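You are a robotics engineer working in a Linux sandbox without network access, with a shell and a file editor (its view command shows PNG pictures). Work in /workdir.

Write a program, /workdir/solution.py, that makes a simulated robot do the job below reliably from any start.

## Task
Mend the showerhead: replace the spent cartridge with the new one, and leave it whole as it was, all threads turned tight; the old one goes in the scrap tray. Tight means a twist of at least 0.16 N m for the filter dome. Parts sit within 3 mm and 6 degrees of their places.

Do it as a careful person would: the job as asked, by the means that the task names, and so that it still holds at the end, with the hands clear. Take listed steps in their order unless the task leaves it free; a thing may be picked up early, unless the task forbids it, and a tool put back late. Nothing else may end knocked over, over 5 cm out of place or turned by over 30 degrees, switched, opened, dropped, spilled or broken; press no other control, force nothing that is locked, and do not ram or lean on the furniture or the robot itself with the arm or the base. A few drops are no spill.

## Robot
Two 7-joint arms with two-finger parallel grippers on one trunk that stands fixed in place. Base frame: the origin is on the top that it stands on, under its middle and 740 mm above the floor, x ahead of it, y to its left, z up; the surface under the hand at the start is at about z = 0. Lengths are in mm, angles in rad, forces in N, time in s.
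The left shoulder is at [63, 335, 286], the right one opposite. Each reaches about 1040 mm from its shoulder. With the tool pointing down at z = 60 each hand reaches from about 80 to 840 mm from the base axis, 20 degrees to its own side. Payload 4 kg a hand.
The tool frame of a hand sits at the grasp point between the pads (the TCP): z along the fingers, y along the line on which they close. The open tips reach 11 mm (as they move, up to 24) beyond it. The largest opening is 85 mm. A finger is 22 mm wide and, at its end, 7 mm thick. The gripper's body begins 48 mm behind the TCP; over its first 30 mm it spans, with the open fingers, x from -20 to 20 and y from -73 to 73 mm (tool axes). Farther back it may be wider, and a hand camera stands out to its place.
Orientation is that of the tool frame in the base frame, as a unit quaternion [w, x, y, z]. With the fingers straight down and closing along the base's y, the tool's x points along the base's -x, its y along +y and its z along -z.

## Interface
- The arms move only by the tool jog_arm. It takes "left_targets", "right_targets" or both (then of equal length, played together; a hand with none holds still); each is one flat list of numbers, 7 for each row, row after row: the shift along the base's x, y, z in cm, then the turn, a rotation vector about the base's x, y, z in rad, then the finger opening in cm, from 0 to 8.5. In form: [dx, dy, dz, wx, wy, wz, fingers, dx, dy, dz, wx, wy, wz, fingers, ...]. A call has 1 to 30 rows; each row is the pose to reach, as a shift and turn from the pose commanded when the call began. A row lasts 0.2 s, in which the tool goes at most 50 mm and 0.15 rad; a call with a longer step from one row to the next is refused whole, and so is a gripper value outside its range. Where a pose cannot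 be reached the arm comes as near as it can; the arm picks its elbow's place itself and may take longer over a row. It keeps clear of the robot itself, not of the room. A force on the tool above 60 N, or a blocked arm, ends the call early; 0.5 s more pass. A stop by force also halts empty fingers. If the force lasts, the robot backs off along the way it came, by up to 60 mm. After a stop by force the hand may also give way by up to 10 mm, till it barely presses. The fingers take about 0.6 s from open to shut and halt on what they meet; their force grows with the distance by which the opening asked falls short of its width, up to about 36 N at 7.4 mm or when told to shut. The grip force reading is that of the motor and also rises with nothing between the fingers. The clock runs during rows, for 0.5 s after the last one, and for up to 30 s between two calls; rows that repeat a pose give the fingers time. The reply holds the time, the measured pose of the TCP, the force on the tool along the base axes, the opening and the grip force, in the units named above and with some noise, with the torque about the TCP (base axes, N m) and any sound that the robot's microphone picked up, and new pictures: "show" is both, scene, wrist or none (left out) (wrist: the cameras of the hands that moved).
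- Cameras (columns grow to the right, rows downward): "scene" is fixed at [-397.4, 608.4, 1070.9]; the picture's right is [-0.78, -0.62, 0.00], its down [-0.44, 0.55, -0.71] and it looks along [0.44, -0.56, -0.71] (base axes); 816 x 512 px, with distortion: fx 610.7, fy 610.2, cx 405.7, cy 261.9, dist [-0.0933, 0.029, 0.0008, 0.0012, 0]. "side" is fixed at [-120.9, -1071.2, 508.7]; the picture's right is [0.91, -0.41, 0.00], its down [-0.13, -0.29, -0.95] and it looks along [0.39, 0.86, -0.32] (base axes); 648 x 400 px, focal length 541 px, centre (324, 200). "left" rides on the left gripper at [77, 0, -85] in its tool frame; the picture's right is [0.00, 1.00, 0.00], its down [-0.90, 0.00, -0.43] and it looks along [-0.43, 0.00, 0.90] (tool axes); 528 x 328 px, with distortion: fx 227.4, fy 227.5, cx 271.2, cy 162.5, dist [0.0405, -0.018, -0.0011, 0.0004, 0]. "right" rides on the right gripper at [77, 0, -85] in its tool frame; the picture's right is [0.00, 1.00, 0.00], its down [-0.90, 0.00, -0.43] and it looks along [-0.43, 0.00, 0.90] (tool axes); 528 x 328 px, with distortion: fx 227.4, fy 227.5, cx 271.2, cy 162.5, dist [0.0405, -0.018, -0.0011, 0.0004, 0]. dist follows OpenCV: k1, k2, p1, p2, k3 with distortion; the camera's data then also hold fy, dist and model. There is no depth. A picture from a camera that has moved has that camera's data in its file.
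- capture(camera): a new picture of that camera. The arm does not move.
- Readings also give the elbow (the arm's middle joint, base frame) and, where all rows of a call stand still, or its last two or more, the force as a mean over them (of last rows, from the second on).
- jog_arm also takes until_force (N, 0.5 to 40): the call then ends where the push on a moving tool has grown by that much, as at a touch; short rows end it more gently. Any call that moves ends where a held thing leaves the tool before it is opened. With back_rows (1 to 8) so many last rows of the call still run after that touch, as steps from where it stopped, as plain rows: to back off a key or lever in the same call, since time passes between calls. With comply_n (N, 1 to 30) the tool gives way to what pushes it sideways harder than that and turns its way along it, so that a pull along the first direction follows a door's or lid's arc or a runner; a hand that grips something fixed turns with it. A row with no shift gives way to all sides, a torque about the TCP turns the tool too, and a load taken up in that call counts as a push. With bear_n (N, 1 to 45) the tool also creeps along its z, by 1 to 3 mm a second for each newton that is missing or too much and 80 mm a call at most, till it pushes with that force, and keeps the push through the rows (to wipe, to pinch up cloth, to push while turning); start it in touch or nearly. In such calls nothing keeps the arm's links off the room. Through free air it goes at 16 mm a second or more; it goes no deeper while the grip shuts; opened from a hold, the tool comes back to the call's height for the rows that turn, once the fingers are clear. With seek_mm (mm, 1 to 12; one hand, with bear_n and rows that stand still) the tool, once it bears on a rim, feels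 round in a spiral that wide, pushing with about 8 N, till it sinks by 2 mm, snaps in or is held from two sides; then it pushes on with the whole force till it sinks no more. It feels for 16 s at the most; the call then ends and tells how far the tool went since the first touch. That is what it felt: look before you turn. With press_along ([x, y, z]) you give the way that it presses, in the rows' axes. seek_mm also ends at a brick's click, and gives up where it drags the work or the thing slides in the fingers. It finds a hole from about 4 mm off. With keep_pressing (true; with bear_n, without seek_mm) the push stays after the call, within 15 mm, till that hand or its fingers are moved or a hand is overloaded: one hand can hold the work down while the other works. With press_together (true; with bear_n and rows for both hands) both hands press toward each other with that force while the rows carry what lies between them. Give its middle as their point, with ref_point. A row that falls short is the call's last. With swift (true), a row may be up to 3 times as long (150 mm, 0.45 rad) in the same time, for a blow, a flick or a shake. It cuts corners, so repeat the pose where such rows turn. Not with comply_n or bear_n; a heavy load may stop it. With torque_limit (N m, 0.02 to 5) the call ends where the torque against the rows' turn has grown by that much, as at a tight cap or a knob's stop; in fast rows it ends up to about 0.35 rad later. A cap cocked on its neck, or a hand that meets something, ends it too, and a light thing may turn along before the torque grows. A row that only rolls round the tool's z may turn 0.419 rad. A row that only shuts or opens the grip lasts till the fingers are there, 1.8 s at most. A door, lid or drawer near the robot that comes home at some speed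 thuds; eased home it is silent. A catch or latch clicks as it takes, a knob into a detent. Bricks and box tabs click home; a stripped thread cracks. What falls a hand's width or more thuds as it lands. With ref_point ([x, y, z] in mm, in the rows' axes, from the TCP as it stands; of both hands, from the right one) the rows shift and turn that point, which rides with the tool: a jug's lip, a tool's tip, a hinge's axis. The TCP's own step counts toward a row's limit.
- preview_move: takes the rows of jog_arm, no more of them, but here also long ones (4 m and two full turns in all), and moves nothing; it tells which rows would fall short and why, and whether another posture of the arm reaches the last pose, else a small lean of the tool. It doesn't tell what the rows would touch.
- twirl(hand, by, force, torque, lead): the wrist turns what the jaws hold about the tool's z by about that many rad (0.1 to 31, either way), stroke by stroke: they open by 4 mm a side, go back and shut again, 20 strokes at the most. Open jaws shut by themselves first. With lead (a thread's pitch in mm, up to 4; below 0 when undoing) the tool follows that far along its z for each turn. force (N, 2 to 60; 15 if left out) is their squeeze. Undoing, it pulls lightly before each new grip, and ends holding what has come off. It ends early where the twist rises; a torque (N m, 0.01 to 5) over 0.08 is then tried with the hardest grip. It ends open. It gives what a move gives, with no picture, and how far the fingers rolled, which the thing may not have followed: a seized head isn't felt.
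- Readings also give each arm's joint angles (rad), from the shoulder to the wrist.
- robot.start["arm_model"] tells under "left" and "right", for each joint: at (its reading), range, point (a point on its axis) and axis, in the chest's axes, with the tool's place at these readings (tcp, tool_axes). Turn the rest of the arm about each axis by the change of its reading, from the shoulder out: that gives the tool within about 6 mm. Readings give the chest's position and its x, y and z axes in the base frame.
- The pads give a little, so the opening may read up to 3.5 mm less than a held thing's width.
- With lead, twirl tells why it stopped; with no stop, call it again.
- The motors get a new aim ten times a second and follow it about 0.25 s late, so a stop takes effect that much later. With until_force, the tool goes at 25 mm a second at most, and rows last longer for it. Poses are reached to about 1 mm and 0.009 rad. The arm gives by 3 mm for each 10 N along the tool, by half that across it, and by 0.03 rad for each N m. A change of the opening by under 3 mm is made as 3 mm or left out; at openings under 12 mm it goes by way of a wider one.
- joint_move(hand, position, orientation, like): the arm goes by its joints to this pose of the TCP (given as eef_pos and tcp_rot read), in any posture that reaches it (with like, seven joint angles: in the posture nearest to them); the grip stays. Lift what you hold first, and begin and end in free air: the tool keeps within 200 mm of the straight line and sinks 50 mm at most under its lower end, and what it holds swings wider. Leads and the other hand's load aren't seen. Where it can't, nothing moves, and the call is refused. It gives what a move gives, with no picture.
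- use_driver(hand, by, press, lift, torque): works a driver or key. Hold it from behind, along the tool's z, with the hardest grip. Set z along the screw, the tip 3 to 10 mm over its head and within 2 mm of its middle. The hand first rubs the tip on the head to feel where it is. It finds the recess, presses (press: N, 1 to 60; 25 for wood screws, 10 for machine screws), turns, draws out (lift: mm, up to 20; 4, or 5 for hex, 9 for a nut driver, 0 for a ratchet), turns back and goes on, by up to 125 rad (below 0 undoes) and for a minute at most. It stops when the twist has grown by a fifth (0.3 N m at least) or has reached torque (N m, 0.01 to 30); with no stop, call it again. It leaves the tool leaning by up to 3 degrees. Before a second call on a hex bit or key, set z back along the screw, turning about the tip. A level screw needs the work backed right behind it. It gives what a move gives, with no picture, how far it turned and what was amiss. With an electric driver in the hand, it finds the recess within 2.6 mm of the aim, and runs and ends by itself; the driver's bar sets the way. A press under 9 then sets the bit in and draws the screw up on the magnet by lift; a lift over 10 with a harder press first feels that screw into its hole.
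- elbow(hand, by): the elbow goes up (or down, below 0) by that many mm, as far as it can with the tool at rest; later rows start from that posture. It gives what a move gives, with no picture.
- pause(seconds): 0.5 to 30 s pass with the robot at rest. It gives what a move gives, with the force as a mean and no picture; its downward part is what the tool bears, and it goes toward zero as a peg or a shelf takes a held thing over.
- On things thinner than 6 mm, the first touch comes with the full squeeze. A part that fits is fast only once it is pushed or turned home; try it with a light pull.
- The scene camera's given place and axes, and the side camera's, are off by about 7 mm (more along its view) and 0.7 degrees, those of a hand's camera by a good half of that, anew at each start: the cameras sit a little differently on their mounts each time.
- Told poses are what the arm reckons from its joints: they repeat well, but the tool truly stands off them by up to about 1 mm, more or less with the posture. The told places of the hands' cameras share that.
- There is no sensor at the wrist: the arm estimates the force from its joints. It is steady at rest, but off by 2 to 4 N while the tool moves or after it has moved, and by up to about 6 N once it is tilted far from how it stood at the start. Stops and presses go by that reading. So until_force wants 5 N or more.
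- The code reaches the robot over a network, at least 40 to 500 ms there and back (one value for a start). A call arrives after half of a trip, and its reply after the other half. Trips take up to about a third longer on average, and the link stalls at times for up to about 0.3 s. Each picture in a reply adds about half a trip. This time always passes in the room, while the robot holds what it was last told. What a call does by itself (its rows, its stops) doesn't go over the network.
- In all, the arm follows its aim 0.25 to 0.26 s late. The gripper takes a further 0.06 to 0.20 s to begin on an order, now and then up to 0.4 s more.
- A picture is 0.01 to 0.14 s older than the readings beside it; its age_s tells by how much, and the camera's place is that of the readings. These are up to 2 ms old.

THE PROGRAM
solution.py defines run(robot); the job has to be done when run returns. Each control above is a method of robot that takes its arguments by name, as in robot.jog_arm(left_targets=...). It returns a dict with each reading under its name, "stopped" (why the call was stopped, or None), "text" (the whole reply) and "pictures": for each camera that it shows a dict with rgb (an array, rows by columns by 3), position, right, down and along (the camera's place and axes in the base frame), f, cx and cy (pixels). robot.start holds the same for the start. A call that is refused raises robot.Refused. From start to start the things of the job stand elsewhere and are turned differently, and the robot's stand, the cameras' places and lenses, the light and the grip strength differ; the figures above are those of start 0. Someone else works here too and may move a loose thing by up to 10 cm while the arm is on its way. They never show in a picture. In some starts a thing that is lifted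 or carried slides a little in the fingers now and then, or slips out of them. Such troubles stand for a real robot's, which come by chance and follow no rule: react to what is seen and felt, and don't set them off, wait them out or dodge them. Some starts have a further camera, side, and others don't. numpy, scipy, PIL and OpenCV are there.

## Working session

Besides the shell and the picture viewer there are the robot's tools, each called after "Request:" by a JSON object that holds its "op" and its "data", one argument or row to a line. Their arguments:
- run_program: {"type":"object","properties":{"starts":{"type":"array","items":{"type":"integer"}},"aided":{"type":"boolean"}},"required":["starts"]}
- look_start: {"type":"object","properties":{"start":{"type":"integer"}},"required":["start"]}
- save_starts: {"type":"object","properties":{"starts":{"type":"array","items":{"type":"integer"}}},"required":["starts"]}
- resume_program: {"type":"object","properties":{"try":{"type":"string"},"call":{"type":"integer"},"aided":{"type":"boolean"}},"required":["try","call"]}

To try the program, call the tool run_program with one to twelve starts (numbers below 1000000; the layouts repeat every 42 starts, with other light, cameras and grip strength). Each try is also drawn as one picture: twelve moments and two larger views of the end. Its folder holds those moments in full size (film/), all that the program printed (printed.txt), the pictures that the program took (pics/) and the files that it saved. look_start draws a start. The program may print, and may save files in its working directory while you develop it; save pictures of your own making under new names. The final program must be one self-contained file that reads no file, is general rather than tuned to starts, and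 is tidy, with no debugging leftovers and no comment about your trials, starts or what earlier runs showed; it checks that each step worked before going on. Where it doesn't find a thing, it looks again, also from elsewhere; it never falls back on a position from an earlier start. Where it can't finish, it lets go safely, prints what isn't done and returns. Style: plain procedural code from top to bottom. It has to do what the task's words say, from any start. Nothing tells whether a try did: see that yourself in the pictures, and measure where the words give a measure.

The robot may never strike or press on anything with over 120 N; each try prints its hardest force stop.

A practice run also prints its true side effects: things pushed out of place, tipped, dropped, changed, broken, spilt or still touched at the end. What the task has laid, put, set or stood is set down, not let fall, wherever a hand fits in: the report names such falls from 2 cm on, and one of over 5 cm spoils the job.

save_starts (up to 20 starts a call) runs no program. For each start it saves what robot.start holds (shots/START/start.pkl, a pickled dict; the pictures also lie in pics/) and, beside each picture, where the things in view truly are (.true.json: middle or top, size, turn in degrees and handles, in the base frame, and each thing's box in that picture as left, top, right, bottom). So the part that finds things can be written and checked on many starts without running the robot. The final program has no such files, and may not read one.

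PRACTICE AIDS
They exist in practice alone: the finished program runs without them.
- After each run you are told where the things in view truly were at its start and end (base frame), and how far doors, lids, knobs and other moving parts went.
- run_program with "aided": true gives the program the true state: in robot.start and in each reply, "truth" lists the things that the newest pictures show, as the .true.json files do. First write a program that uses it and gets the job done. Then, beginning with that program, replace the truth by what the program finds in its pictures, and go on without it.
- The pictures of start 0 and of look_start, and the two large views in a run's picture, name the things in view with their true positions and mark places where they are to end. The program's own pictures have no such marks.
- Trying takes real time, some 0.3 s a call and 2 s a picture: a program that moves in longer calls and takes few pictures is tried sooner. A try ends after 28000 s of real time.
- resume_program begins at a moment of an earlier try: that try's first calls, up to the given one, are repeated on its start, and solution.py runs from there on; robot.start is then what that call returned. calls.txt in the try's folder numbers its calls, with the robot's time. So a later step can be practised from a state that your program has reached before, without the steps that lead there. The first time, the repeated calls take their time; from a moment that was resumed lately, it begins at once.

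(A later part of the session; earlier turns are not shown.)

```bash
cd /workdir && sed -n 900,1300p src/core.py
```

```text
    thing, place = THINGS[name], place_of(name)
    along = thing.pinch if place[4] == 0 else min(thing.pinch, thing.height / 2)
    pinch = points_of(name, place, np.array([0, 0, along]))
    floor = THINGS['body'].height if name in now.stack else place[2] - half_height(name, place[4])
    pinch[2] = max(pinch[2], floor + 3 + 8 * np.cos(lean) + 11 * abs(np.sin(lean)), top_of(name) - 57)
    stances = aimed(hand, [pinch], headings, lean, np.array([0, 0, fingertip(thing.girth) - 8]))
    rise = max(top_of(name) + 33 - stances[0, 2], 45)
    shape = hand_shape(thing.girth + 22)
    return ranked(hand, stances, rise, shape, [name, 'body'] if name in now.stack else [name]), rise


def releases(hand, hold, pitch, targets, goal):
    """Ranked stances for putting a held part, pitched by so much, on a target (x, y, floor, cost)."""
    tilt = abs(hold.tilt - abs(pitch))
    middles = [resting(hold.name, target, target[2] + 0.5, tilt=tilt) for target in targets]
    stances = aimed(hand, middles, HEADINGS, hold.lean + pitch, hold.middle)
    shape = hand_shape(THINGS[hold.name].girth + 16, SimpleNamespace(rims=hold.rims, leeway=-1))
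    ignore = [hold.name, 'body'] if goal == 'body' else [hold.name]
    return ranked(hand, stances, 50, shape, ignore, np.repeat(np.array(targets)[:, 3], len(HEADINGS)))


def free_spots(name, taker):
    """Targets on the open table from which the hand `taker` can take a part again, the best first."""
    spots = GROUND[::4, ::4].reshape(-1, 3)
    radius, body = THINGS[name].radius, now.places['body']
    spots = spots[on_map(now.to_edge, spots) > radius + 20]
    room = np.minimum(gaps(spots, obstacles([name])).min(1), on_map(now.to_unknown, spots)) - radius
    strain = np.max([posture(taker, np.c_[spots[:, :2], np.full(len(spots), z), azimuth(taker, spots),
                                          np.zeros(len(spots))])[1] for z in (25, 140)], axis=0)
    lanes = [(*body[:2], *now.places[end][:2], 20, 0) for end in ('new', 'tray') if end != name]
    costs = (strain + apart(spots, body) / 90 + 6 * ramp(-room, -85, -25)
             + 3 * ramp(-on_map(now.to_edge, spots), -120, -40)
             + 2 * ('spent' in now.stack) * ramp(-apart(spots, body), -200, -150)
             + 1.5 * ramp(-gaps(spots, np.array(lanes)).min(1), -radius - 50, -radius))
    costs[(room < 25) | (apart(spots, now.places['tray']) < 75)] = np.inf
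    chosen = []
    for index in np.argsort(costs)[:np.isfinite(costs).sum()]:
        if len(chosen) < 25 and all(apart(spots[index], other) > 50 for other in chosen):
            chosen.append(np.r_[spots[index], costs[index]])
    return chosen


def targets_at(name, goal):
    if goal == 'body':
        return [np.r_[now.places['body'][:2], THINGS[name].seat, 0]]
    if goal == 'tray':
        points = points_of('tray', now.places['tray'], box((0, -25, 25), (0,), (TRAY_FLOOR,)))
        return list(np.c_[points, (0, 0.5, 0.5)])
    taker = now.worker
    if name == 'spent':
        taker = min(HANDS, key=lambda hand: abs(apart(now.places['tray'], now.shoulder[hand]) - 400))
    return free_spots(name, taker)


def styles(name, goal):
    """The ways to take and turn a part, as (hands, headings, lean, pitch, cost)."""
    heading, tilt = place_of(name)[3:]
    if goal == 'body' or (name in now.stack and name != 'spent'):
        return [([now.worker], HEADINGS, 0, 0, 0)] if tilt == 0 else []
    leans = (0, -0.3, 0.3, -0.55, 0.55, -0.8, 0.8)
    if tilt == 0:
        return [(HANDS, HEADINGS, lean, 0, 0) for lean in leans]
    ways = [(HANDS, [heading, heading + np.pi], lean, 0, 0 if goal == 'tray' else 50) for lean in leans]
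    for lean in (0.45, 0.6, 0.8):
        ways.append((HANDS, [heading] if tilt < 2 else HEADINGS, lean, -QUARTER, 0))
        ways.append((HANDS, [heading + np.pi] if tilt < 2 else HEADINGS, lean - QUARTER, QUARTER, 0))
    return ways


def plan_move(name, goal, braced=False):
    """A hand, a grasp and a pitch with which a part can be taken to the goal in one go, or None."""
    targets, moves = targets_at(name, goal), []
    for hands, headings, lean, pitch, cost in styles(name, goal) if targets else []:
        for hand in hands:
            takes, rise = grasps(hand, name, headings, lean)
            takes = with_brace(hand, takes) if braced else takes
            puts = takes and releases(hand, hold_for(name, place_of(name), takes[0][1]), pitch, targets, goal)
            if puts:
                moves.append((cost + takes[0][0] + puts[0][0] + 1.5 * (hand != now.worker),
                              hand, takes, rise, puts, pitch))
    for _, hand, takes, rise, puts, pitch in sorted(moves, key=lambda move: move[0])[:8]:
        grasp = first_workable(hand, takes, rise, braced)
        if grasp is not None and first_workable(hand, puts, 60) is not None:
            return SimpleNamespace(hand=hand, grasp=grasp, rise=rise, pitch=pitch, goal=goal, braced=braced)
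    return None


# ---------------------------------------------------------------- finding things

def survey():
    """Look all round from a high spot for each hand; learn the cameras, the table and what is on it."""
    for hand in HANDS:
        start = stance_of(hand)
        now.visited |= apart(GROUND, start) < 50
        glide(hand, [np.r_[start[:2], max(start[2], HIGH), start[3:]]])
    views = []
    for hand in HANDS:
        start = stance_of(hand)
        spot = np.r_[max(start[0] - 130, 270), start[1], HIGH, 0, 0]
        spot[3] = azimuth(hand, spot)
        now.visited |= apart(GROUND, spot) < 140
        roll = np.r_[0, 0, 0, np.copysign(2.1, start[3] - spot[3]), 0]
        glide(hand, [spot + roll])
        own = [snapshot(hand)]
        if not straighten(hand, spot):
            glide(hand, [spot])
            straighten(hand, spot)
        own.append(snapshot(hand))
        glide(hand, [spot - roll])
        own.append(snapshot(hand))
        now.tone[hand] = table_tone([view.picture for view in own])
        now.mount[hand] = pad_mount(own)
        views += [develop(view) for view in own]
    for view in views:
        chart(view)
    for name in ('tray', 'body', 'new'):
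        value, place = recognise(views, name, True)
        now.places[name] = place if value >= 0.5 else resting(name, now.places.get('body', (200, 0)))
        if value < 0.5:
            now.lost.add(name)
    for view in views:
        chart(view)


def search(name):
    """Look for a lost thing from above where it last was, and then farther and farther round."""
    last = now.places[name][:3] * [1, 1, 0]
    spots = np.r_[[last] * 2, last + circle(180, 0, 4), last + circle(400, 0, 8)]
    used = []
    for spot in spots[on_map(now.to_wall, spots) > 0]:
        for hand in sorted(HANDS, key=lambda hand: hand in now.parked):
            stances = np.concatenate([aimed(hand, [spot], HEADINGS, lean, np.array([0, 0, 260]))
                                      for lean in (0, -0.4, 0.4, -0.7)])
            alike = sum(4 * (np.cos(stances[:, 3] - heading) > 0) for heading in used[-1:])
            stance = first_workable(hand, ranked(hand, stances, 0, hand_shape(WIDE), costs=alike), 0)
            if stance is not None:
                now.opening[hand] = WIDE
                travel(hand, stance)
                used.append(stance[3])
                view = observe(hand, name)
                if name in view.seen or notice_seated(view, name):
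                    return
                break
    raise Impasse(f'the {name} is nowhere to be seen')


def shows_seated(view, name):
    """Whether a view shows a part sitting squarely in the showerhead. Notes how far a cartridge stands proud."""
    thing, body = THINGS[name], now.places['body']
    radii, z = {'dome': ([4], 83), 'cap': ([18.5, 19.3, 20], 14)}.get(name, ([14], 56))
    colour = view.darkness > 0.6 if name == 'dome' else view.colour[thing.colour]
    fits = []
    for proud in range(0, 33, 4) if name in ('new', 'spent') else [0]:
        place = resting(name, body, thing.seat + proud)
        exact = pinpoint(view, name, place)
        if exact is not None and apart(exact, place) < 4.5:
            top = points_of(name, exact, np.array([circle(radius, z) for radius in radii]))
            if sample(colour, project(view.camera, top)).max(0).mean() > 0.4:
                fits.append((apart(exact, place), proud))
    if fits:
        now.proud[name] = min(fits)[1] if min(fits)[1] > 4 else 0
    return bool(fits)


def notice_seated(view, name):
    """Take note if a lost part has dropped into its seat in the showerhead."""
    room_for = {'spent': [], 'new': [], 'cap': now.stack[:1], 'dome': now.stack[:2]}
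    if room_for.get(name) == now.stack and 'body' in view.seen and shows_seated(view, name):
        now.stack.append(name)
        now.lost.discard(name)
    return name in now.stack


# ---------------------------------------------------------------- taking and putting

def close_on(hand, name):
    set_fingers(hand, THINGS[name].girth - 9)
    if abs(width(hand) - THINGS[name].girth) > 4:
        raise Mishap(f'the fingers did not close on the {name}')


def come_down(hand, stance):
    """Lower the open hand round a part, in two stages so that the second mends the first."""
    for stage in (stance + 12 * UP, stance):
        if glide(hand, [stage], step=5, touch=10):
            raise Mishap('the hand met something on its way down')


def look_before(name, hand, stance, rise):
    """Hover over a planned stance and look. Returns the stance corrected, or None if it is to be planned anew."""
    anchor = 'body' if name in now.stack else name
    planned = place_of(name).copy()
    travel(hand, stance + rise * UP)
    view = observe(hand, anchor)
    if anchor not in view.seen:
        now.lost.add(anchor)
        return None
    if name in now.stack and not shows_seated(view, name):
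        now.places[name] = seated(name)
        now.stack.remove(name)
        now.lost.add(name)
        return None
    change = place_of(name) - planned
    if np.linalg.norm(change[:3]) > 8 or change[4] or abs(wrapped(change[3])) * planned[4] > 0.25:
        return None
    return stance + np.r_[change[:3], 0, 0]


def close_round(name, hand, grasp, rise):
    """Look, come down and close on a thing. Returns its place, or None if the grasp is to be planned anew."""
    anchor = 'body' if name in now.stack else name
    now.opening[hand] = THINGS[name].girth + 22
    grasp = look_before(name, hand, grasp, rise)
    if grasp is None:
        return None
    place = place_of(name).copy()
    now.tried.append((hand, grasp))
    come_down(hand, grasp)
    if anchor not in observe(hand).seen or apart(place_of(name), place) > 7:
        raise Mishap(f'the {name} is no longer between the fingers')
    close_on(hand, name)
    return place


def take(name, move):
    """Carry out a planned grasp. Tells whether the part is in the hand; if not, it is to be planned anew."""
    hand = move.hand
    place = close_round(name, hand, move.grasp, move.rise)
    if place is None:
        return False
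    hold = hold_for(name, place, stance_of(hand))
    hold.hand, hold.leeway, hold.pitch = hand, 18, move.pitch
    hold.rims[:, 1] -= hold.middle[1]
    hold.middle[1] = 0
    if move.braced:
        pull_against_brace(hold)
    elif name in now.stack:
        lift_off(hold)
    else:
        now.held = hold
        glide(hand, [stance_of(hand) + 24 * UP], step=12)
    return True


def unstack(hold):
    """Count a gripped part as held; returns the stance at which it is well clear of the showerhead."""
    name = hold.name
    now.places[name], now.held = seated(name), hold
    now.stack.remove(name)
    return stance_of(hold.hand) + (THINGS[name].entry - THINGS[name].seat - now.proud.pop(name, 0) + 24) * UP


def lift_off(hold):
    """Lift the gripped part straight off the showerhead, making sure that the body stays down."""
    hand, body, start = hold.hand, now.places['body'].copy(), stance_of(hold.hand)
    clear = unstack(hold)
    for rise in (12, 20):
        glide(hand, [start + rise * UP], step=6)
        exact = pinpoint(develop(snapshot(hand)), 'body', body)
        if exact is None or apart(exact, body) > 3.5:
            glide(hand, [start - 2 * UP], step=2, touch=6)
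            now.held = None
            now.stack.append(hold.name)
            now.stuck.add(hold.name)
            raise Mishap(f'the body came up with the {hold.name}')
    now.places['body'] = exact
    glide(hand, [clear], step=20)


def pull_against_brace(hold):
    """Hold the body by its collar with the other hand, and draw the gripped part out of it."""
    hand, helper = hold.hand, other_than(hold.hand)
    way = way_to_brace(hand, [stance_of(hand)])
    if way is None:
        raise Mishap('the other hand finds no way to the body')
    ready, brace = way[-2:]
    now.tried.append((helper, brace))
    now.parked.discard(helper)
    now.opening[helper] = 76
    glide(helper, way[:-1])
    try:
        if glide(helper, [backed_off(brace, 12)], step=5, touch=10) or glide(helper, [brace], step=5, touch=10):
            raise Mishap('the other hand met something on its way to the body')
        close_on(helper, 'body')
        glide(hand, [unstack(hold)], step=3)
    finally:
        set_fingers(helper, 76)
        glide(helper, [ready], step=15)
        park(helper)


def let_go(hand):
    """Open the fingers and rise clear of the part."""
    name, middle, tilt = now.held.name, held_place(), abs(now.held.tilt - abs(now.held.pitch))
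    stance = stance_of(hand)
    axis = attitude(stance) @ (now.held.rims[24:] - now.held.rims[:24]).mean(0)
    now.places[name] = np.r_[middle, np.arctan2(axis[1], axis[0]) if tilt else 0, tilt]
    now.held = None
    set_fingers(hand, THINGS[name].girth + 16)
    glide(hand, [np.r_[stance[:2], max(top_of(name) + 33, stance[2] + 45), stance[3:]]], step=20)
    set_fingers(hand, WIDE)


def carry_over(goal):
    """Carry the held part over its goal, looking again on arrival; returns the stance that puts it there."""
    hand, name = now.held.hand, now.held.name
    rise = THINGS[name].entry - THINGS[name].seat + 26 if goal == 'body' else 55 if goal == 'tray' else 26
    for _ in range(4):
        targets = targets_at(name, goal)
        release = first_workable(hand, targets and releases(hand, now.held, now.held.pitch, targets, goal), rise)
        if release is None:
            break
        before = now.places.get(goal, release).copy()
        travel(hand, release + rise * UP)
        view = observe(hand, goal)
        if goal in now.lost or (goal == 'body' and goal not in view.seen):
            break
        shift = now.places.get(goal, release)[:2] - before[:2]
        floor = least_height(release[None], hand_shape(width(hand), now.held), 2, [goal] if goal == 'body' else [])
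        if floor[0] < release[2] + 20 and np.linalg.norm(shift) < 8:
            return release + np.r_[shift, 0, 0, 0]
    raise Mishap(f'found no way to put the {name} on the {goal}')


def set_down(goal):
    """Stand the held part on the table or in the tray."""
    hand, name = now.held.hand, now.held.name
    release = carry_over(goal)
    if not (glide(hand, [release + 24 * UP], step=5, touch=6) or glide(hand, [release - 6 * UP], step=2.5, touch=6)):
        raise Mishap(f'the {name} did not come to rest')
    if stance_of(hand)[2] > release[2] + 22:
        raise Mishap(f'the {name} came down on something')
    now.held.middle += (stance_of(hand)[2] - release[2]) * -tool_pose(hand)[1][2]
    let_go(hand)
    if name not in observe(hand, name).seen:
        now.lost.add(name)


def insert():
    """Lower the held part into its seat in the showerhead, feeling for the way in if it catches."""
    hand, name = now.held.hand, now.held.name
    release, depth = carry_over('body'), THINGS[name].entry - THINGS[name].seat

    def short():
        return stance_of(hand)[2] - release[2]

    for above in (depth + 12, depth + 4):
        if glide(hand, [release + above * UP], step=4, touch=6):
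            break
    exact = pinpoint(develop(snapshot(hand)), 'body', now.places['body'])
    if exact is None or apart(exact, now.places['body']) > 2.5:
        raise Mishap('the body is no longer under the hand')
    if not glide(hand, [release - 7 * UP], step=3, touch=6):
        raise Mishap(f'the {name} finds no seat')
    if name == 'new':
        stand_still(hand, 12, bear_n=14)
    if short() > (3 if name == 'cap' else depth - 8):
        stand_still(hand, 3, bear_n=14 if name == 'new' else 8, seek_mm=5)
    if short() > depth - 3:
        raise Mishap(f'the {name} does not go into its seat')
    let_go(hand)
    now.stack.append(name)
    view = observe(hand, 'body')
    if 'body' in view.seen and not shows_seated(view, name):
        now.stack.remove(name)
        now.lost.add(name)
        raise Mishap(f'the {name} does not sit in its seat')


def awkwardness():
    """How hard it is for the hands to do what is left to do on the showerhead where it stands."""
    cost = min(turning_room(hand)[2] for hand in HANDS)
    if np.isfinite(cost) and now.stack == ['spent']:
        cost += min([extra for hand in HANDS for lean in (0, -0.55, 0.55)
                     for extra, _ in with_brace(hand, grasps(hand, 'spent', HEADINGS[::2], lean)[0])], default=np.inf)
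    return cost


def shift_body():
    """Slide the showerhead a little way along the table, to where the hands have more room."""
    home, options = now.places['body'].copy(), []
    for shift in np.concatenate([circle(distance, 0, 12) for distance in (45, 90, 150)]):
        line = home[:3] + np.outer(np.linspace(0, 1, 12), shift)
        room = np.minimum(gaps(line, obstacles(['body'])).min(1), on_map(now.to_edge, line)) - THINGS['body'].radius
        if room[1:].min() >= min(room[0], 10) and room[-1] > 15:
            now.places['body'] = home + np.r_[shift, 0, 0]
            options.append((awkwardness() + np.linalg.norm(shift) / 40 + 3 * ramp(-room[-1], -80, -15), shift))
    now.places['body'] = home
    for _, shift in sorted((option for option in options if np.isfinite(option[0])), key=lambda option: option[0]):
        slide = np.outer(np.linspace(0, 1, 8), np.r_[shift, 0, 0])
        for lean, hand in [(lean, hand) for lean in (0, -0.4, 0.4, -0.8, 0.8) for hand in HANDS]:
            takes, rise = grasps(hand, 'body', HEADINGS, lean)
            takes = [(cost, stance) for cost, stance in takes
                     if np.isfinite(posture(hand, np.r_[stance + slide, stance + slide + rise * UP])[1]).all()
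                     and (least_height(stance + slide, hand_shape(78), 4, ['body']) <= stance[2]).all()]
            grasp = first_workable(hand, takes, rise)
            if grasp is not None:
                if close_round('body', hand, grasp, rise) is not None:
                    try:
                        glide(hand, [stance_of(hand) + slide[-1]], step=8)
                    finally:
```

```bash
cd /workdir && sed -n 1300,1700p src/core.py; cat src/tail.py; cat dev.sh lg.sh ed.py
```

```text
                    finally:
                        now.places['body'][:2] += stance_of(hand)[:2] - grasp[:2]
                    set_fingers(hand, 78)
                    glide(hand, [stance_of(hand) + rise * UP], step=20)
                return
    raise Impasse('the hands have no room to work on the showerhead')


def press_home():
    """Push the new cartridge down with the shut fingertips. Tells whether its height shows it seated."""
    persist('put the new cartridge in', bring, 'new', 'body')
    choose_worker()
    hand = now.worker
    stance = first_workable(hand, *grasps(hand, 'new', HEADINGS, 0))
    if stance is None:
        raise Mishap('the hand cannot stand over the new cartridge')
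    now.opening[hand] = WIDE
    stance = look_before('new', hand, stance, 50)
    if stance is None:
        return False
    home = np.r_[stance[:2], THINGS['new'].seat + THINGS['new'].height + fingertip(0), stance[3:]]
    set_fingers(hand, 0)
    if not glide(hand, [home - 5 * UP], step=3, touch=6):
        raise Mishap('the new cartridge is not under the fingertips')
    for push in (25, 45):
        stand_still(hand, 12, bear_n=push)
        proud = stance_of(hand)[2] - home[2]
        if proud <= 2:
            break
    act('jog_arm', **rows_to(hand, stance_of(hand) + np.outer([15, 30, 45], UP)))
    now.proud['new'] = proud if proud > 2 else 0
    return proud <= 2


def recover():
    """After a mishap: put down what is held, open the fingers and rise."""
    for _ in range(2):
        if now.held:
            hand = now.held.hand
            try:
                stance = stance_of(hand)
                clear = least_height(stance[None], hand_shape(width(hand), now.held), 2)[0] + 6
                glide(hand, [np.r_[stance[:2], np.clip(clear, stance[2], stance[2] + 90), stance[3:]]], step=15)
                set_down('table')
            except Mishap as trouble:
                print(trouble)
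    if now.held:
        hand = now.held.hand
        glide(hand, [stance_of(hand) - held_place()[2] * UP], step=3, touch=6)
        now.lost.add(now.held.name)
        let_go(hand)
    act('pause', seconds=1.5)
    for hand in set(HANDS) - now.parked:
        set_fingers(hand, max(width(hand), now.opening[hand]) + 20)
        stance = stance_of(hand)
        lifts = stance + np.arange(0, max(175 - stance[2], 1), 5)[:, None] * UP
        glide(hand, [lifts[np.isfinite(posture(hand, lifts)[1]) | (lifts[:, 2] < 100) | (lifts[:, 2] == stance[2])][-1]])


def persist(what, step, *arguments):
    """Repeat a step until it reports that its work is done, recovering from mishaps on the way."""
    shaken = False
    for _ in range(16):
        try:
            if shaken:
                recover()
            shaken = False
            if step(*arguments):
                return
        except Mishap as trouble:
            print(trouble)
            shaken = True
    raise Impasse(f'could not {what}')


def bring(name, goal):
    """One move of a part toward its goal ('table', 'tray' or 'body'). Tells whether it was there already."""
    for needed in ('body', name, goal):
        if needed in now.lost:
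            search(needed)
    if name in now.stack:
        if goal == 'body':
            return True
    elif goal == 'table' or (goal == 'tray' and in_tray(now.places[name])):
        return True
    if name == 'dome' and name in now.stack and (now.still_to_undo > 0 or name in now.stuck):
        unscrew()
    choose_worker()
    braced = name in now.stack and (name == 'spent' or name in now.stuck)
    move = plan_move(name, goal, braced) or (plan_move(name, 'table', braced) if goal != 'table' else None)
    if move is None and (name in now.stack or apart(now.places[name], now.places['body']) < 150):
        shift_body()
    elif move is None:
        now.lost.add(name)
        raise Mishap(f'no hand can take the {name} where it is')
    elif take(name, move):
        if move.goal == 'body':
            insert()
        else:
            set_down(move.goal)
    return False


# ---------------------------------------------------------------- the dome's thread

def turning_room(hand):
    """The middle stance and half the angle of the widest clear turn of a hand round the dome, and its cost."""
    body = now.places['body']
    rolls = np.arange(-2.4, 2.41, 0.1)
    stances = np.array([(*body[:2], 135 - PALM, azimuth(hand, body) + roll, 0) for roll in rolls])
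    strain = np.maximum(posture(hand, stances)[1], posture(hand, stances + 80 * UP)[1])
    clear = np.isfinite(strain) & (least_height(stances, hand_shape(76), 8, ['body']) < stances[:, 2])
    halves = np.minimum(ndimage.distance_transform_edt(np.r_[0, clear, 0])[1:-1] - 1, 15) * 0.1
    costs = np.where(halves >= 0.2, strain + 2 / np.maximum(halves, 0.1), np.inf)
    best = costs.argmin()
    return stances[best], halves[best], costs[best]


def choose_worker():
    """Settle on the hand that works upright over the showerhead, and measure its camera's mount."""
    if now.worker is None or np.isinf(turning_room(now.worker)[2]):
        now.worker = min(HANDS, key=lambda hand: turning_room(hand)[2])
    hand = now.worker
    if hand in now.measured and np.isfinite(turning_room(hand)[2]):
        return
    views = []
    for share, rise in ((0, 80), (-1, 80), (1, 80), (0, 170)):
        middle, half, cost = turning_room(hand)
        if np.isinf(cost):
            shift_body()
            raise Mishap('no hand could stand upright over the showerhead')
        stance = middle + [0, 0, rise, share * half, 0]
        if share or rise == 80 or np.isfinite(posture(hand, stance[None])[1][0]):
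            make_way_for(hand)
            now.opening[hand] = WIDE
            travel(hand, stance)
            views.append(observe(hand, 'body'))
            if 'body' not in views[-1].seen:
                raise Mishap('the body is not where it was')
    rings = [('body', 0)] + [('dome', 52)] * (now.tight_top is None)
    if not fit_mount(views, rings):
        raise Mishap('the views of the body do not agree')
    now.measured.add(hand)


def straddle():
    """Bring the open working hand over the dome; returns the headings between which it can turn there."""
    for _ in range(4):
        if 'body' in now.lost:
            search('body')
        choose_worker()
        hand = now.worker
        make_way_for(hand)
        middle, half, _ = turning_room(hand)
        now.opening[hand] = 76
        travel(hand, middle + 80 * UP)
        if 'body' in observe(hand, 'body').seen and apart(now.places['body'], middle) < 8:
            middle[:2] = now.places['body'][:2]
            ends = []
            for sign in (-1, 1):
                for turn in np.arange(half, -half, -0.3):
                    end = middle + [0, 0, 0, sign * turn, 0]
                    if previews_well({hand: [end + 80 * UP, end]}):
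                        ends.append(end[3])
                        break
            if len(ends) < 2 or ends[1] - ends[0] < 0.3:
                raise Mishap('there is no room to turn the dome')
            return ends
    raise Mishap('the body does not stay put')


def roll_to(hand, heading, rate, **options):
    """Turn the hand about its own axis; returns why it stopped early, if it did."""
    turn = heading - stance_of(hand)[3]
    count = min(int(abs(turn) / rate) + 1, 30)
    rows = [[0, 0, 0, 0, 0, turn * row / count, now.opening[hand] / 10] for row in range(1, count + 1)]
    return act('jog_arm', **{hand + '_targets': np.ravel(rows).tolist()}, **options)


def grip_dome(heading):
    """Rest the palm on the dome with this heading and close on it; returns the height of its top."""
    hand = now.worker
    roll_to(hand, heading, 0.4)
    over = np.r_[now.places['body'][:2], 135 - PALM, heading, 0]
    if stance_of(hand)[2] > over[2] + 30:
        come_down(hand, over + 18 * UP)
    if not glide(hand, [over - 5 * UP], step=3, touch=6):
        raise Mishap('the dome is not under the palm')
    top = stance_of(hand)[2] + PALM
    close_on(hand, 'dome')
    return top


def ungrip_dome():
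    """Open the fingers and lift the palm, far enough to take up the give of the pressed arm."""
    hand = now.worker
    now.places['body'][:2] = stance_of(hand)[:2]
    set_fingers(hand, 76)
    act('jog_arm', **rows_to(hand, stance_of(hand) + np.outer([10, 20], UP)))


def unscrew():
    """Turn the dome loose, stroke by stroke, pressing the body on the table meanwhile."""
    low, high = straddle()
    hand, press = now.worker, PRESS
    if 'dome' in now.stuck:
        now.stuck.remove('dome')
        now.still_to_undo = np.pi
    while now.still_to_undo > 0:
        top = grip_dome(low)
        if now.tight_top is None:
            now.tight_top = top
        by_height = (THREAD_RISE - (top - now.tight_top)) * 2 * np.pi / THREAD_PITCH
        if by_height > now.still_to_undo + 1:
            now.still_to_undo, press = by_height + 1, press + 8
            if press > 45:
                raise Impasse('the dome does not come loose')
        start = stance_of(hand)[3]
        stand_still(hand, 5, bear_n=press, keep_pressing=True)
        roll_to(hand, min(high, low + now.still_to_undo + 0.2), 0.15, bear_n=press)
        turned = stance_of(hand)[3] - start
        ungrip_dome()
        if turned < 0.1:
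            raise Mishap('the hand cannot turn the dome')
        now.still_to_undo -= turned


def twist_after(turn):
    """Press on the gripped dome and turn it on a little; returns the twist that then stays in the hand."""
    hand = now.worker
    roll_to(hand, stance_of(hand)[3] - turn, 0.03, bear_n=PRESS + 4, keep_pressing=True)
    act('pause', seconds=0.7)
    return now.reading[hand + '_moment'][2]


def tighten():
    """Screw the dome down to its seat and pull it tight. Tells whether its height and the twist say so.

    The body slips on the table at about twice the wanted twist, so the thread cannot be overloaded.
    """
    persist('put the dome back', bring, 'dome', 'body')
    low, high = straddle()
    hand, turned, stopped = now.worker, 0, False
    while turned < THREAD_TURN + 6:
        gap = grip_dome(high) - now.tight_top
        start = stance_of(hand)[3]
        if gap > THREAD_RISE + 2.5:
            stand_still(hand, 3, bear_n=8, seek_mm=4)
        stand_still(hand, 5, bear_n=PRESS, keep_pressing=True)
        if gap < (1.0 if stopped else 0.4):
            slack = twist_after(0)
            if all(twist_after(turn) - slack > TIGHT for turn in (0.12, 0.06)):
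                ungrip_dome()
                return True
        stopped = roll_to(hand, low, 0.12, bear_n=PRESS, torque_limit=0.3 if gap < 1.6 else 0.45)
        turned += max(start - stance_of(hand)[3], 1)
        ungrip_dome()
    raise Impasse('the dome does not come tight')


# ---------------------------------------------------------------- the job

def run(robot):
    start = robot.start
    vars(now).update(
        robot=robot, reading=start, opening=dict.fromkeys(HANDS, WIDE), parked=set(), worker=None, held=None,
        shoulder={hand: np.add(start['chest position'], start['arm_model'][hand]['point'][0]) * [1, 1, 0]
                  + [0, 0, start['chest position'][2]] for hand in HANDS},
        tone={}, mount={}, measured=set(), places={}, lost=set(), stack=['spent', 'cap', 'dome'],
        still_to_undo=THREAD_TURN + 1.5, tight_top=None, proud={}, stuck=set(), tried=[], refuted=[],
        **{layer: np.zeros(GROUND.shape[:2], bool)
           for layer in ('table', 'open', 'visited', 'top', 'to_unknown', 'to_wall', 'to_edge')})
    steps = [('take the dome off', bring, 'dome', 'table'),
             ('take the strainer cap off', bring, 'cap', 'table'),
             ('put the spent cartridge in the scrap tray', bring, 'spent', 'tray'),
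             ('seat the new cartridge', press_home),
             ('put the strainer cap back', bring, 'cap', 'body'),
             ('screw the dome on tight', tighten)]
    try:
        survey()
        for name in sorted(now.lost):
            search(name)
        while steps:
            persist(*steps[0])
            steps.pop(0)
    except (Mishap, Impasse) as trouble:
        print(f'Stopped: {trouble}. Not done: ' + '; '.join(step[0] for step in steps))
    try:
        recover()
        for hand in set(HANDS) - now.parked:
            park(hand)
    except Mishap as trouble:
        print(trouble)
    if not steps:
        print('The showerhead is mended.')


# ================================================================ development logging only
import pickle as _pk, time as _time, traceback as _tb
np.set_printoptions(suppress=True, precision=2, linewidth=200)
_LOG=[]; _F=None; _LIMIT=1300
_TN={'showerhead body':'body','new cartridge':'new','filter dome':'dome','strainer cap':'cap','spent cartridge':'spent','scrap tray':'tray'}
def _log(*a):
    global _F
    if _F is None: _F=open('log.txt','w')
    print(f"[{now.reading['time_s']:6.1f}]",*a,file=_F,flush=True)
_print=print; _SAID=set()
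def print(*a,**k):
    if 'file' in k: return _print(*a,**k)
    _log('PRINT',*a); m=' '.join(map(str,a))
    if m not in _SAID: _SAID.add(m); _print(m[:110])
def _copy_now():
    return _pk.loads(_pk.dumps({k:getattr(now,k,None) for k in ('places','lost','stack','held','mount','tone','worker','shoulder','opening','proud','stuck','tried','refuted')}))
_act0=act
def act(control,**k):
    if now.reading['time_s']>_LIMIT: raise RuntimeError('dev time limit')
    try: return _act0(control,**k)
    finally:
        r=now.reading; h=k.get('hand') or ('left' if 'left_targets' in k else 'right' if 'right_targets' in k else now.worker or 'left')
        n=len(k.get(h+'_targets',[]))//7
        ex=[l for l in r['text'].split('\n') if not l.startswith(('left_','right_','time_s','chest','head pan','stopped','stops so far')) and 'joints allow' not in l]
        _log(' ',control[:4],h[0],n,{a:b for a,b in k.items() if a not in('hand','position','orientation','like') and 'targets' not in a} or '',stance_of(h),'w',r[h+'_gripper_width'],'F',r[h+'_ft_force'],'Mz',r[h+'_moment'][2],(r['stopped'] or '')[:70],*[e[:130] for e in ex])
def snapshot(hand):
    r=now.robot.capture(camera=hand)
    v=SimpleNamespace(hand=hand, picture=r['pictures'][hand], tool=tool_pose(hand), opening=width(hand))
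    now._truth={_TN[t['name']]:t for t in r.get('truth',[]) if t['name'] in _TN}
    _LOG.append(dict(view=dict(vars(v)),truth=now._truth,state=_copy_now(),time=now.reading['time_s']))
    return v
def _errs(names):
    o=[]
    for n in names:
        p=place_of(n); t=now._truth.get(n)
        o.append(f"{n}{p.round(1).tolist()}"+(f" err{(p[:2]-t['centre'][:2]).round(1).tolist()} tilt{t['tilt']}" if t else ''))
    return ' '.join(o)
_obs0=observe
def observe(hand,wanted=None):
    t=_time.process_time(); v=_obs0(hand,wanted); _LOG[-1]['wanted']=wanted
    _log(f'OBS#{len(_LOG)-1}',hand[0],wanted,_errs(sorted(v.seen)),'lost',now.lost or '','stack',now.stack,f'{_time.process_time()-t:.1f}s')
    return v
def _trace(name,show=lambda r:r):
    f=globals()[name]
    def g(*a,**k):
        _log('>',name,*[x for x in a if isinstance(x,(str,float))]); t=_time.process_time()
        r=f(*a,**k); _log('<',name,show(r),f'{_time.process_time()-t:.1f}s'); return r
    globals()[name]=g
for _n in ('plan_move','take','insert','set_down','search','recover','unscrew','tighten','straddle','park','pull_against_brace','press_home','shows_seated','shift_body','twist_after'): _trace(_n)
_trace('fit_mount',lambda r:(r,now.mount[now.worker][:3],np.degrees(now.mount[now.worker][3:]),now.places['body']))
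_trace('pad_mount'); _trace('survey',lambda r:({n:p.round(1).tolist() for n,p in now.places.items()},now.lost))
_prev0=previews_well
def previews_well(paths):
    class _R:
        Refused=now.robot.Refused
        def preview_move(self,**k):
            self.text='refused'; r=robot.preview_move(**k); self.text=r['text']; return r
    robot=now.robot; now.robot=spy=_R()
    try: r=_prev0(paths)
    finally: now.robot=robot
    if not r: _log('  preview failed',{h:p[-1].round(2).tolist() for h,p in paths.items()},spy.text[:260].replace('\n',' | '))
    return r
_run0=run
def run(robot):
    try: _run0(robot)
    except Exception: _log(_tb.format_exc()); raise
    finally:
        for l in _LOG: l['view']['picture']=dict(l['view']['picture'],rgb=cv2.imencode('.png',l['view']['picture']['rgb'])[1])
        _pk.dump(dict(log=_LOG,maps={k:getattr(now,k,None) for k in('table','open','to_unknown','to_wall','to_edge','top','visited')}),open('log.pkl','wb'))
cat src/core.py src/tail.py $1 > solution.py
# lg.sh run t0 t1 [width] : log lines in a time window
awk -v a=$2 -v b=$3 '{t=substr($0,2,6)+0} t>=a && t<=b' runs/$1/log.txt | sed -e 's/  */ /g' -e 's/np.float64//g' -e 's/namespace//' -e "s/{'until_force': /{u/" -e 's/ F \[[^]]*\] Mz [-0-9.]*//' -e 's/, 0.0, 0.0\]/]/g' | grep -v '^\[ *[0-9.]*\] [<>] \(shows_seated$\|park\|pad_m\)' | grep -v '> shows_seated' | cut -c1-${4:-200}
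class Ed:
    def __init__(s,p='/workdir/src/core.py'): s.p=p; s.s=open(p).read()
    def __call__(s,a,b,n=1):
        assert s.s.count(a)==n,(s.s.count(a),a); s.s=s.s.replace(a,b)
    def between(s,a,b,new):
        assert s.s.count(a)==1,(s.s.count(a),a); i=s.s.index(a); j=s.s.index(b,i+1); s.s=s.s[:i]+new+s.s[j:]
    def save(s): open(s.p,'w').write(s.s)
```

```bash
cd /workdir && cp src/core.py src/core_v3.py && for r in runs/024_* runs/025_*; do echo -n "$r: "; grep -A12 '> press_home' $r/log.txt | grep -c . | tr '\n' ' '; awk '/> press_home/{f=1} f&&/bear_n.: (25|45)/{print}' $r/log.txt | head -2 | sed -e 's/  */ /g' | cut -c1-110 | tr '\n' '|'; echo; done; cat off.py; cat t9.py
```

```text
runs/024_start43: 13 [ 332.6] jog_ l 12 {'bear_n': 25} [ 230.8 -348.4 118.3 -1.3 -0. ] w 0.0 F [-3.3, 10.9, 25.3] Mz 0.1 |
runs/024_start44: 13 [ 372.9] jog_ r 12 {'bear_n': 25} [179. 34. 117.8 1.31 -0. ] w 0.0 F [-3.1, -6.9, 26.4] Mz -0.19 |
runs/024_start46: 13 [ 400.5] jog_ l 12 {'bear_n': 25} [191.2 -29.3 117.5 -1.31 -0. ] w 0.0 F [-0.4, 8.0, 25.8] Mz 0.06 |
runs/024_start48: 0 
runs/025_start47: 0 
runs/025_start48: 13 [ 370.9] jog_ l 12 {'bear_n': 25} [ 247. -113.4 117.8 -0.26 -0.01] w 0.0 F [-1.3, 8.8, 26.2] Mz 0.33 |
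runs/025_start66: 0 
runs/025_start67: 13 [ 397.9] jog_ l 12 {'bear_n': 25} [150.4 -99.1 117.7 -1.31 -0. ] w 0.0 F [0.9, 6.0, 23.3] Mz 0.25 |
runs/025_start68: 13 [ 327.3] jog_ l 12 {'bear_n': 25} [161.8 -48. 117.6 -1.31 -0. ] w 0.0 F [-1.0, 5.7, 25.5] Mz 0.24 |
runs/025_start69: 13 [ 308.9] jog_ l 12 {'bear_n': 25} [260.4 -79.4 117.2 -1.04 0. ] w 0.0 F [-2.0, 7.6, 25.3] Mz 0.11 |
runs/025_start70: 13 [ 290.1] jog_ l 12 {'bear_n': 25} [ 214.6 -148.5 118.1 -1.57 -0. ] w 0.0 F [-1.3, 4.5, 24.4] Mz 0.08 |
runs/025_start71: 13 [ 346.2] jog_ r 12 {'bear_n': 25} [245. 50. 118.3 0.79 -0. ] w 0.0 F [-1.3, -4.4, 24.3] Mz 0.23 |
runs/025_start72: 13 [ 307.5] jog_ r 12 {'bear_n': 25} [118. 157.1 117.8 1.05 0. ] w 0.0 F [-1.4, -7.1, 25.1] Mz -0.11 |
runs/025_start73: 136 [ 623.3] jog_ l 12 {'bear_n': 25} [ 126.7 -191.5 124.2 -0.52 0. ] w 0.0 F [-1.1, 5.4, 26.0] Mz 0.04 |[ 626.6] jog_ l 12 {'bear_n': 45} [ 126.3 -193.8 124.1 -0.52 0. ] w 0.0 F [-1.4, 9.6, 44.2] Mz 0.0 |
runs/025_start74: 13 [ 404.6] jog_ r 12 {'bear_n': 25} [ 53.7 190.3 117.6 0.52 -0. ] w 0.0 F [1.7, -6.6, 25.2] Mz 0.07 |
runs/025_start75: 13 [ 453.4] jog_ l 12 {'bear_n': 25} [200.1 -87.1 117.6 -0.79 -0. ] w 0.0 F [-3.2, 5.8, 26.5] Mz 0.0 |
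# offline helpers: load core as module, load logs
import sys, pickle, cv2, numpy as np, glob
from types import SimpleNamespace as NS
sys.path.insert(0,'/workdir/src')
import core as C
from core import now
np.set_printoptions(suppress=True, precision=2, linewidth=200)
def load(run):
    p=glob.glob(f'/workdir/runs/{run}/log.pkl')[0]
    d=pickle.load(open(p,'rb'))
    for l in d['log']:
        l['view']['picture']['rgb']=cv2.imdecode(l['view']['picture']['rgb'],-1)
    return d
def setup(l,d=None):
    vars(now).update(proud={},stuck=set(),tried=[],refuted=[],parked=set(),measured=set(),still_to_undo=0,tight_top=None,**{k:np.zeros(C.GROUND.shape[:2],bool) for k in('table','open','visited')})
    vars(now).update(pickle.loads(pickle.dumps(l['state'])))
    if d and d['maps']['table'] is not None:
        vars(now).update(d['maps'])
        if 'top' not in d['maps']:
            from scipy import ndimage
            table = ndimage.binary_opening(now.table, C.disc(1)); now.top = ndimage.distance_transform_edt(ndimage.distance_transform_edt(~table) * 5 < 80) * 5 > 75
    return NS(**l['view'])
def classes(v):
    im=np.zeros(v.clear.shape+(3,),np.float32)
    for k,c in dict(chrome=(120,120,120),white=(135,135,0),blue=(0,60,255),red=(255,0,0),brown=(150,90,0)).items(): im+=v.colour[k][...,None]*np.array(c)
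    im[v.table]+=(0,50,0); im[~v.clear]=(60,0,60)
    return np.clip(im,0,255).astype(np.uint8)
def draw(v,names=None,im=None,k=1):
    im=(v.picture['rgb'] if im is None else im).copy()
    if k!=1: im=cv2.resize(im,None,fx=k,fy=k,interpolation=cv2.INTER_CUBIC)
    for n in names or C.accounted_for():
        for piece,_ in C.THINGS[n].pieces:
            px=(C.project(v.camera,C.points_of(n,C.place_of(n),piece))+.5)*k-.5
            cv2.polylines(im,[cv2.convexHull(np.round(np.clip(px,-3000,3000)*16).astype(np.int32))],True,(0,255,0),1,cv2.LINE_AA,4)
    return im
def save(name,ims,cols=2):
    h,w=ims[0].shape[:2]; ims=ims+[np.zeros_like(ims[0])]*(-len(ims)%cols)
    cv2.imwrite(f'/workdir/v/{name}.png',np.vstack([np.hstack(ims[i:i+cols]) for i in range(0,len(ims),cols)])[...,::-1])
def mapim():
    im=np.zeros(now.table.shape+(3,),np.uint8)
    im[now.to_wall>0]=(60,60,60); im[now.to_unknown>0]=(60,60,160); im[now.table&(now.to_unknown>0)]=(160,200,160)
    for n,p in now.places.items():
        c=np.round((p[:2]-C.GROUND[0,0,:2])/C.CELL).astype(int); cv2.circle(im,(int(c[1]),int(c[0])),int(C.THINGS[n].radius/5),(255,0,0),1)
    return cv2.resize(im[::-1,::-1],None,fx=2,fy=2,interpolation=cv2.INTER_NEAREST)
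from off import *
run=sys.argv[1]; idx=[int(a) for a in sys.argv[2:]]
d=load(run); ims=[]
for i in idx:
    l=d['log'][i]; v=setup(l,d); C.develop(v)
    ims+=[draw(v),classes(v)]
save('a',ims,2)
```

```bash
cd /workdir && cat t7.py t8.py; ls runs | tail -30; ./lg.sh 025_start66 0 30 220
```

```text
from off import *
import time
runs=['021_start52']+[f'022_start{i}' for i in list(range(42,52))+[54]]+[f'023_start{i}' for i in [53]+list(range(55,66))]
def prep(run):
    d=load(run); L=d['log']; setup(L[0]); now.places={}; now.lost=set(); now.tone={}; now.mount={}; views=[]
    for i,h in enumerate(C.HANDS):
        own=[NS(**l['view']) for l in L[3*i:3*i+3]]
        now.tone[h]=C.table_tone([v.picture for v in own]); now.mount[h]=C.pad_mount(own); views+=[C.develop(v) for v in own]
    truth={}
    for l in L[:6]: truth.update(l['truth'])
    info=[]
    for v in views: C.chart(v)
    for name in ('tray','body','new'):
        value,place=C.recognise(views,name,True); now.places[name]=place
        info.append(f"{name} {value:.2f} e{C.apart(place,truth[name]['centre']):.0f} t{place[4]:.0f}" if name in truth and place is not None else f'{name} {value:.2f} ?')
    for v in views: C.chart(v)
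    return info
if __name__=='__main__':
    S={}
    for run in runs:
        print(run,*prep(run),sep=' | '); S[run]=dict(vars(now))
    pickle.dump(S,open('states.pkl','wb'))
from off import *
import time
S=pickle.load(open('states.pkl','rb'))
for run,st in S.items():
    vars(now).update(st); now.stack=['spent']; C.stance_of=lambda h:np.zeros(5); t=time.time()
    print(run[9:],now.places['body'][:2].round(),'turn %.1f'%min(C.turning_room(h)[2] for h in C.HANDS),'awk %.1f'%C.awkwardness(),'%.1fs'%(time.time()-t),end=' | ')
022_start53
022_start54
023_start53
023_start55
023_start56
023_start57
023_start58
023_start59
023_start60
023_start61
023_start62
023_start63
023_start64
023_start65
024_start43
024_start44
024_start46
024_start48
025_start47
025_start48
025_start66
025_start67
025_start68
025_start69
025_start70
025_start71
025_start72
025_start73
025_start74
025_start75
[ 0.0] > survey
[ 1.4] jog_ l 3 [535.8 -90.8 345.5 -3.14 0. ] w 85.1 left hand out of reach, approached as far as the arm can: row 3 (row 3: joint 6 at its end (1 is at the shoulder); short by 15.0 m
[ 1.4] PRINT Stopped: the left arm fell short: out of reach. Not done: take the dome off; take the strainer cap off; put the spent cartridge in the scrap tray; seat the new cartridge; put the strainer cap back; screw the
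[ 1.4] > recover
[ 3.6] paus l 0 {'seconds': 1.5} [535.7 -90.8 345.2 -3.14 -0. ] w 85.1 
[ 5.0] jog_ l 3 [535.7 -90.8 345.2 -3.14 -0. ] w 85.1 
[ 5.8] jog_ l 1 [535.7 -90.8 345.2 -3.14 -0. ] w 85.1 
[ 7.2] jog_ r 3 [ 413.8 -595.2 340.7 -3.14 0. ] w 85.1 
[ 8.1] jog_ r 1 [ 413.8 -595.2 340.7 -3.14 0. ] w 85.1 
[ 8.1] < recover None 0.0s
[ 8.1] PRINT there is no room to park the left arm
```

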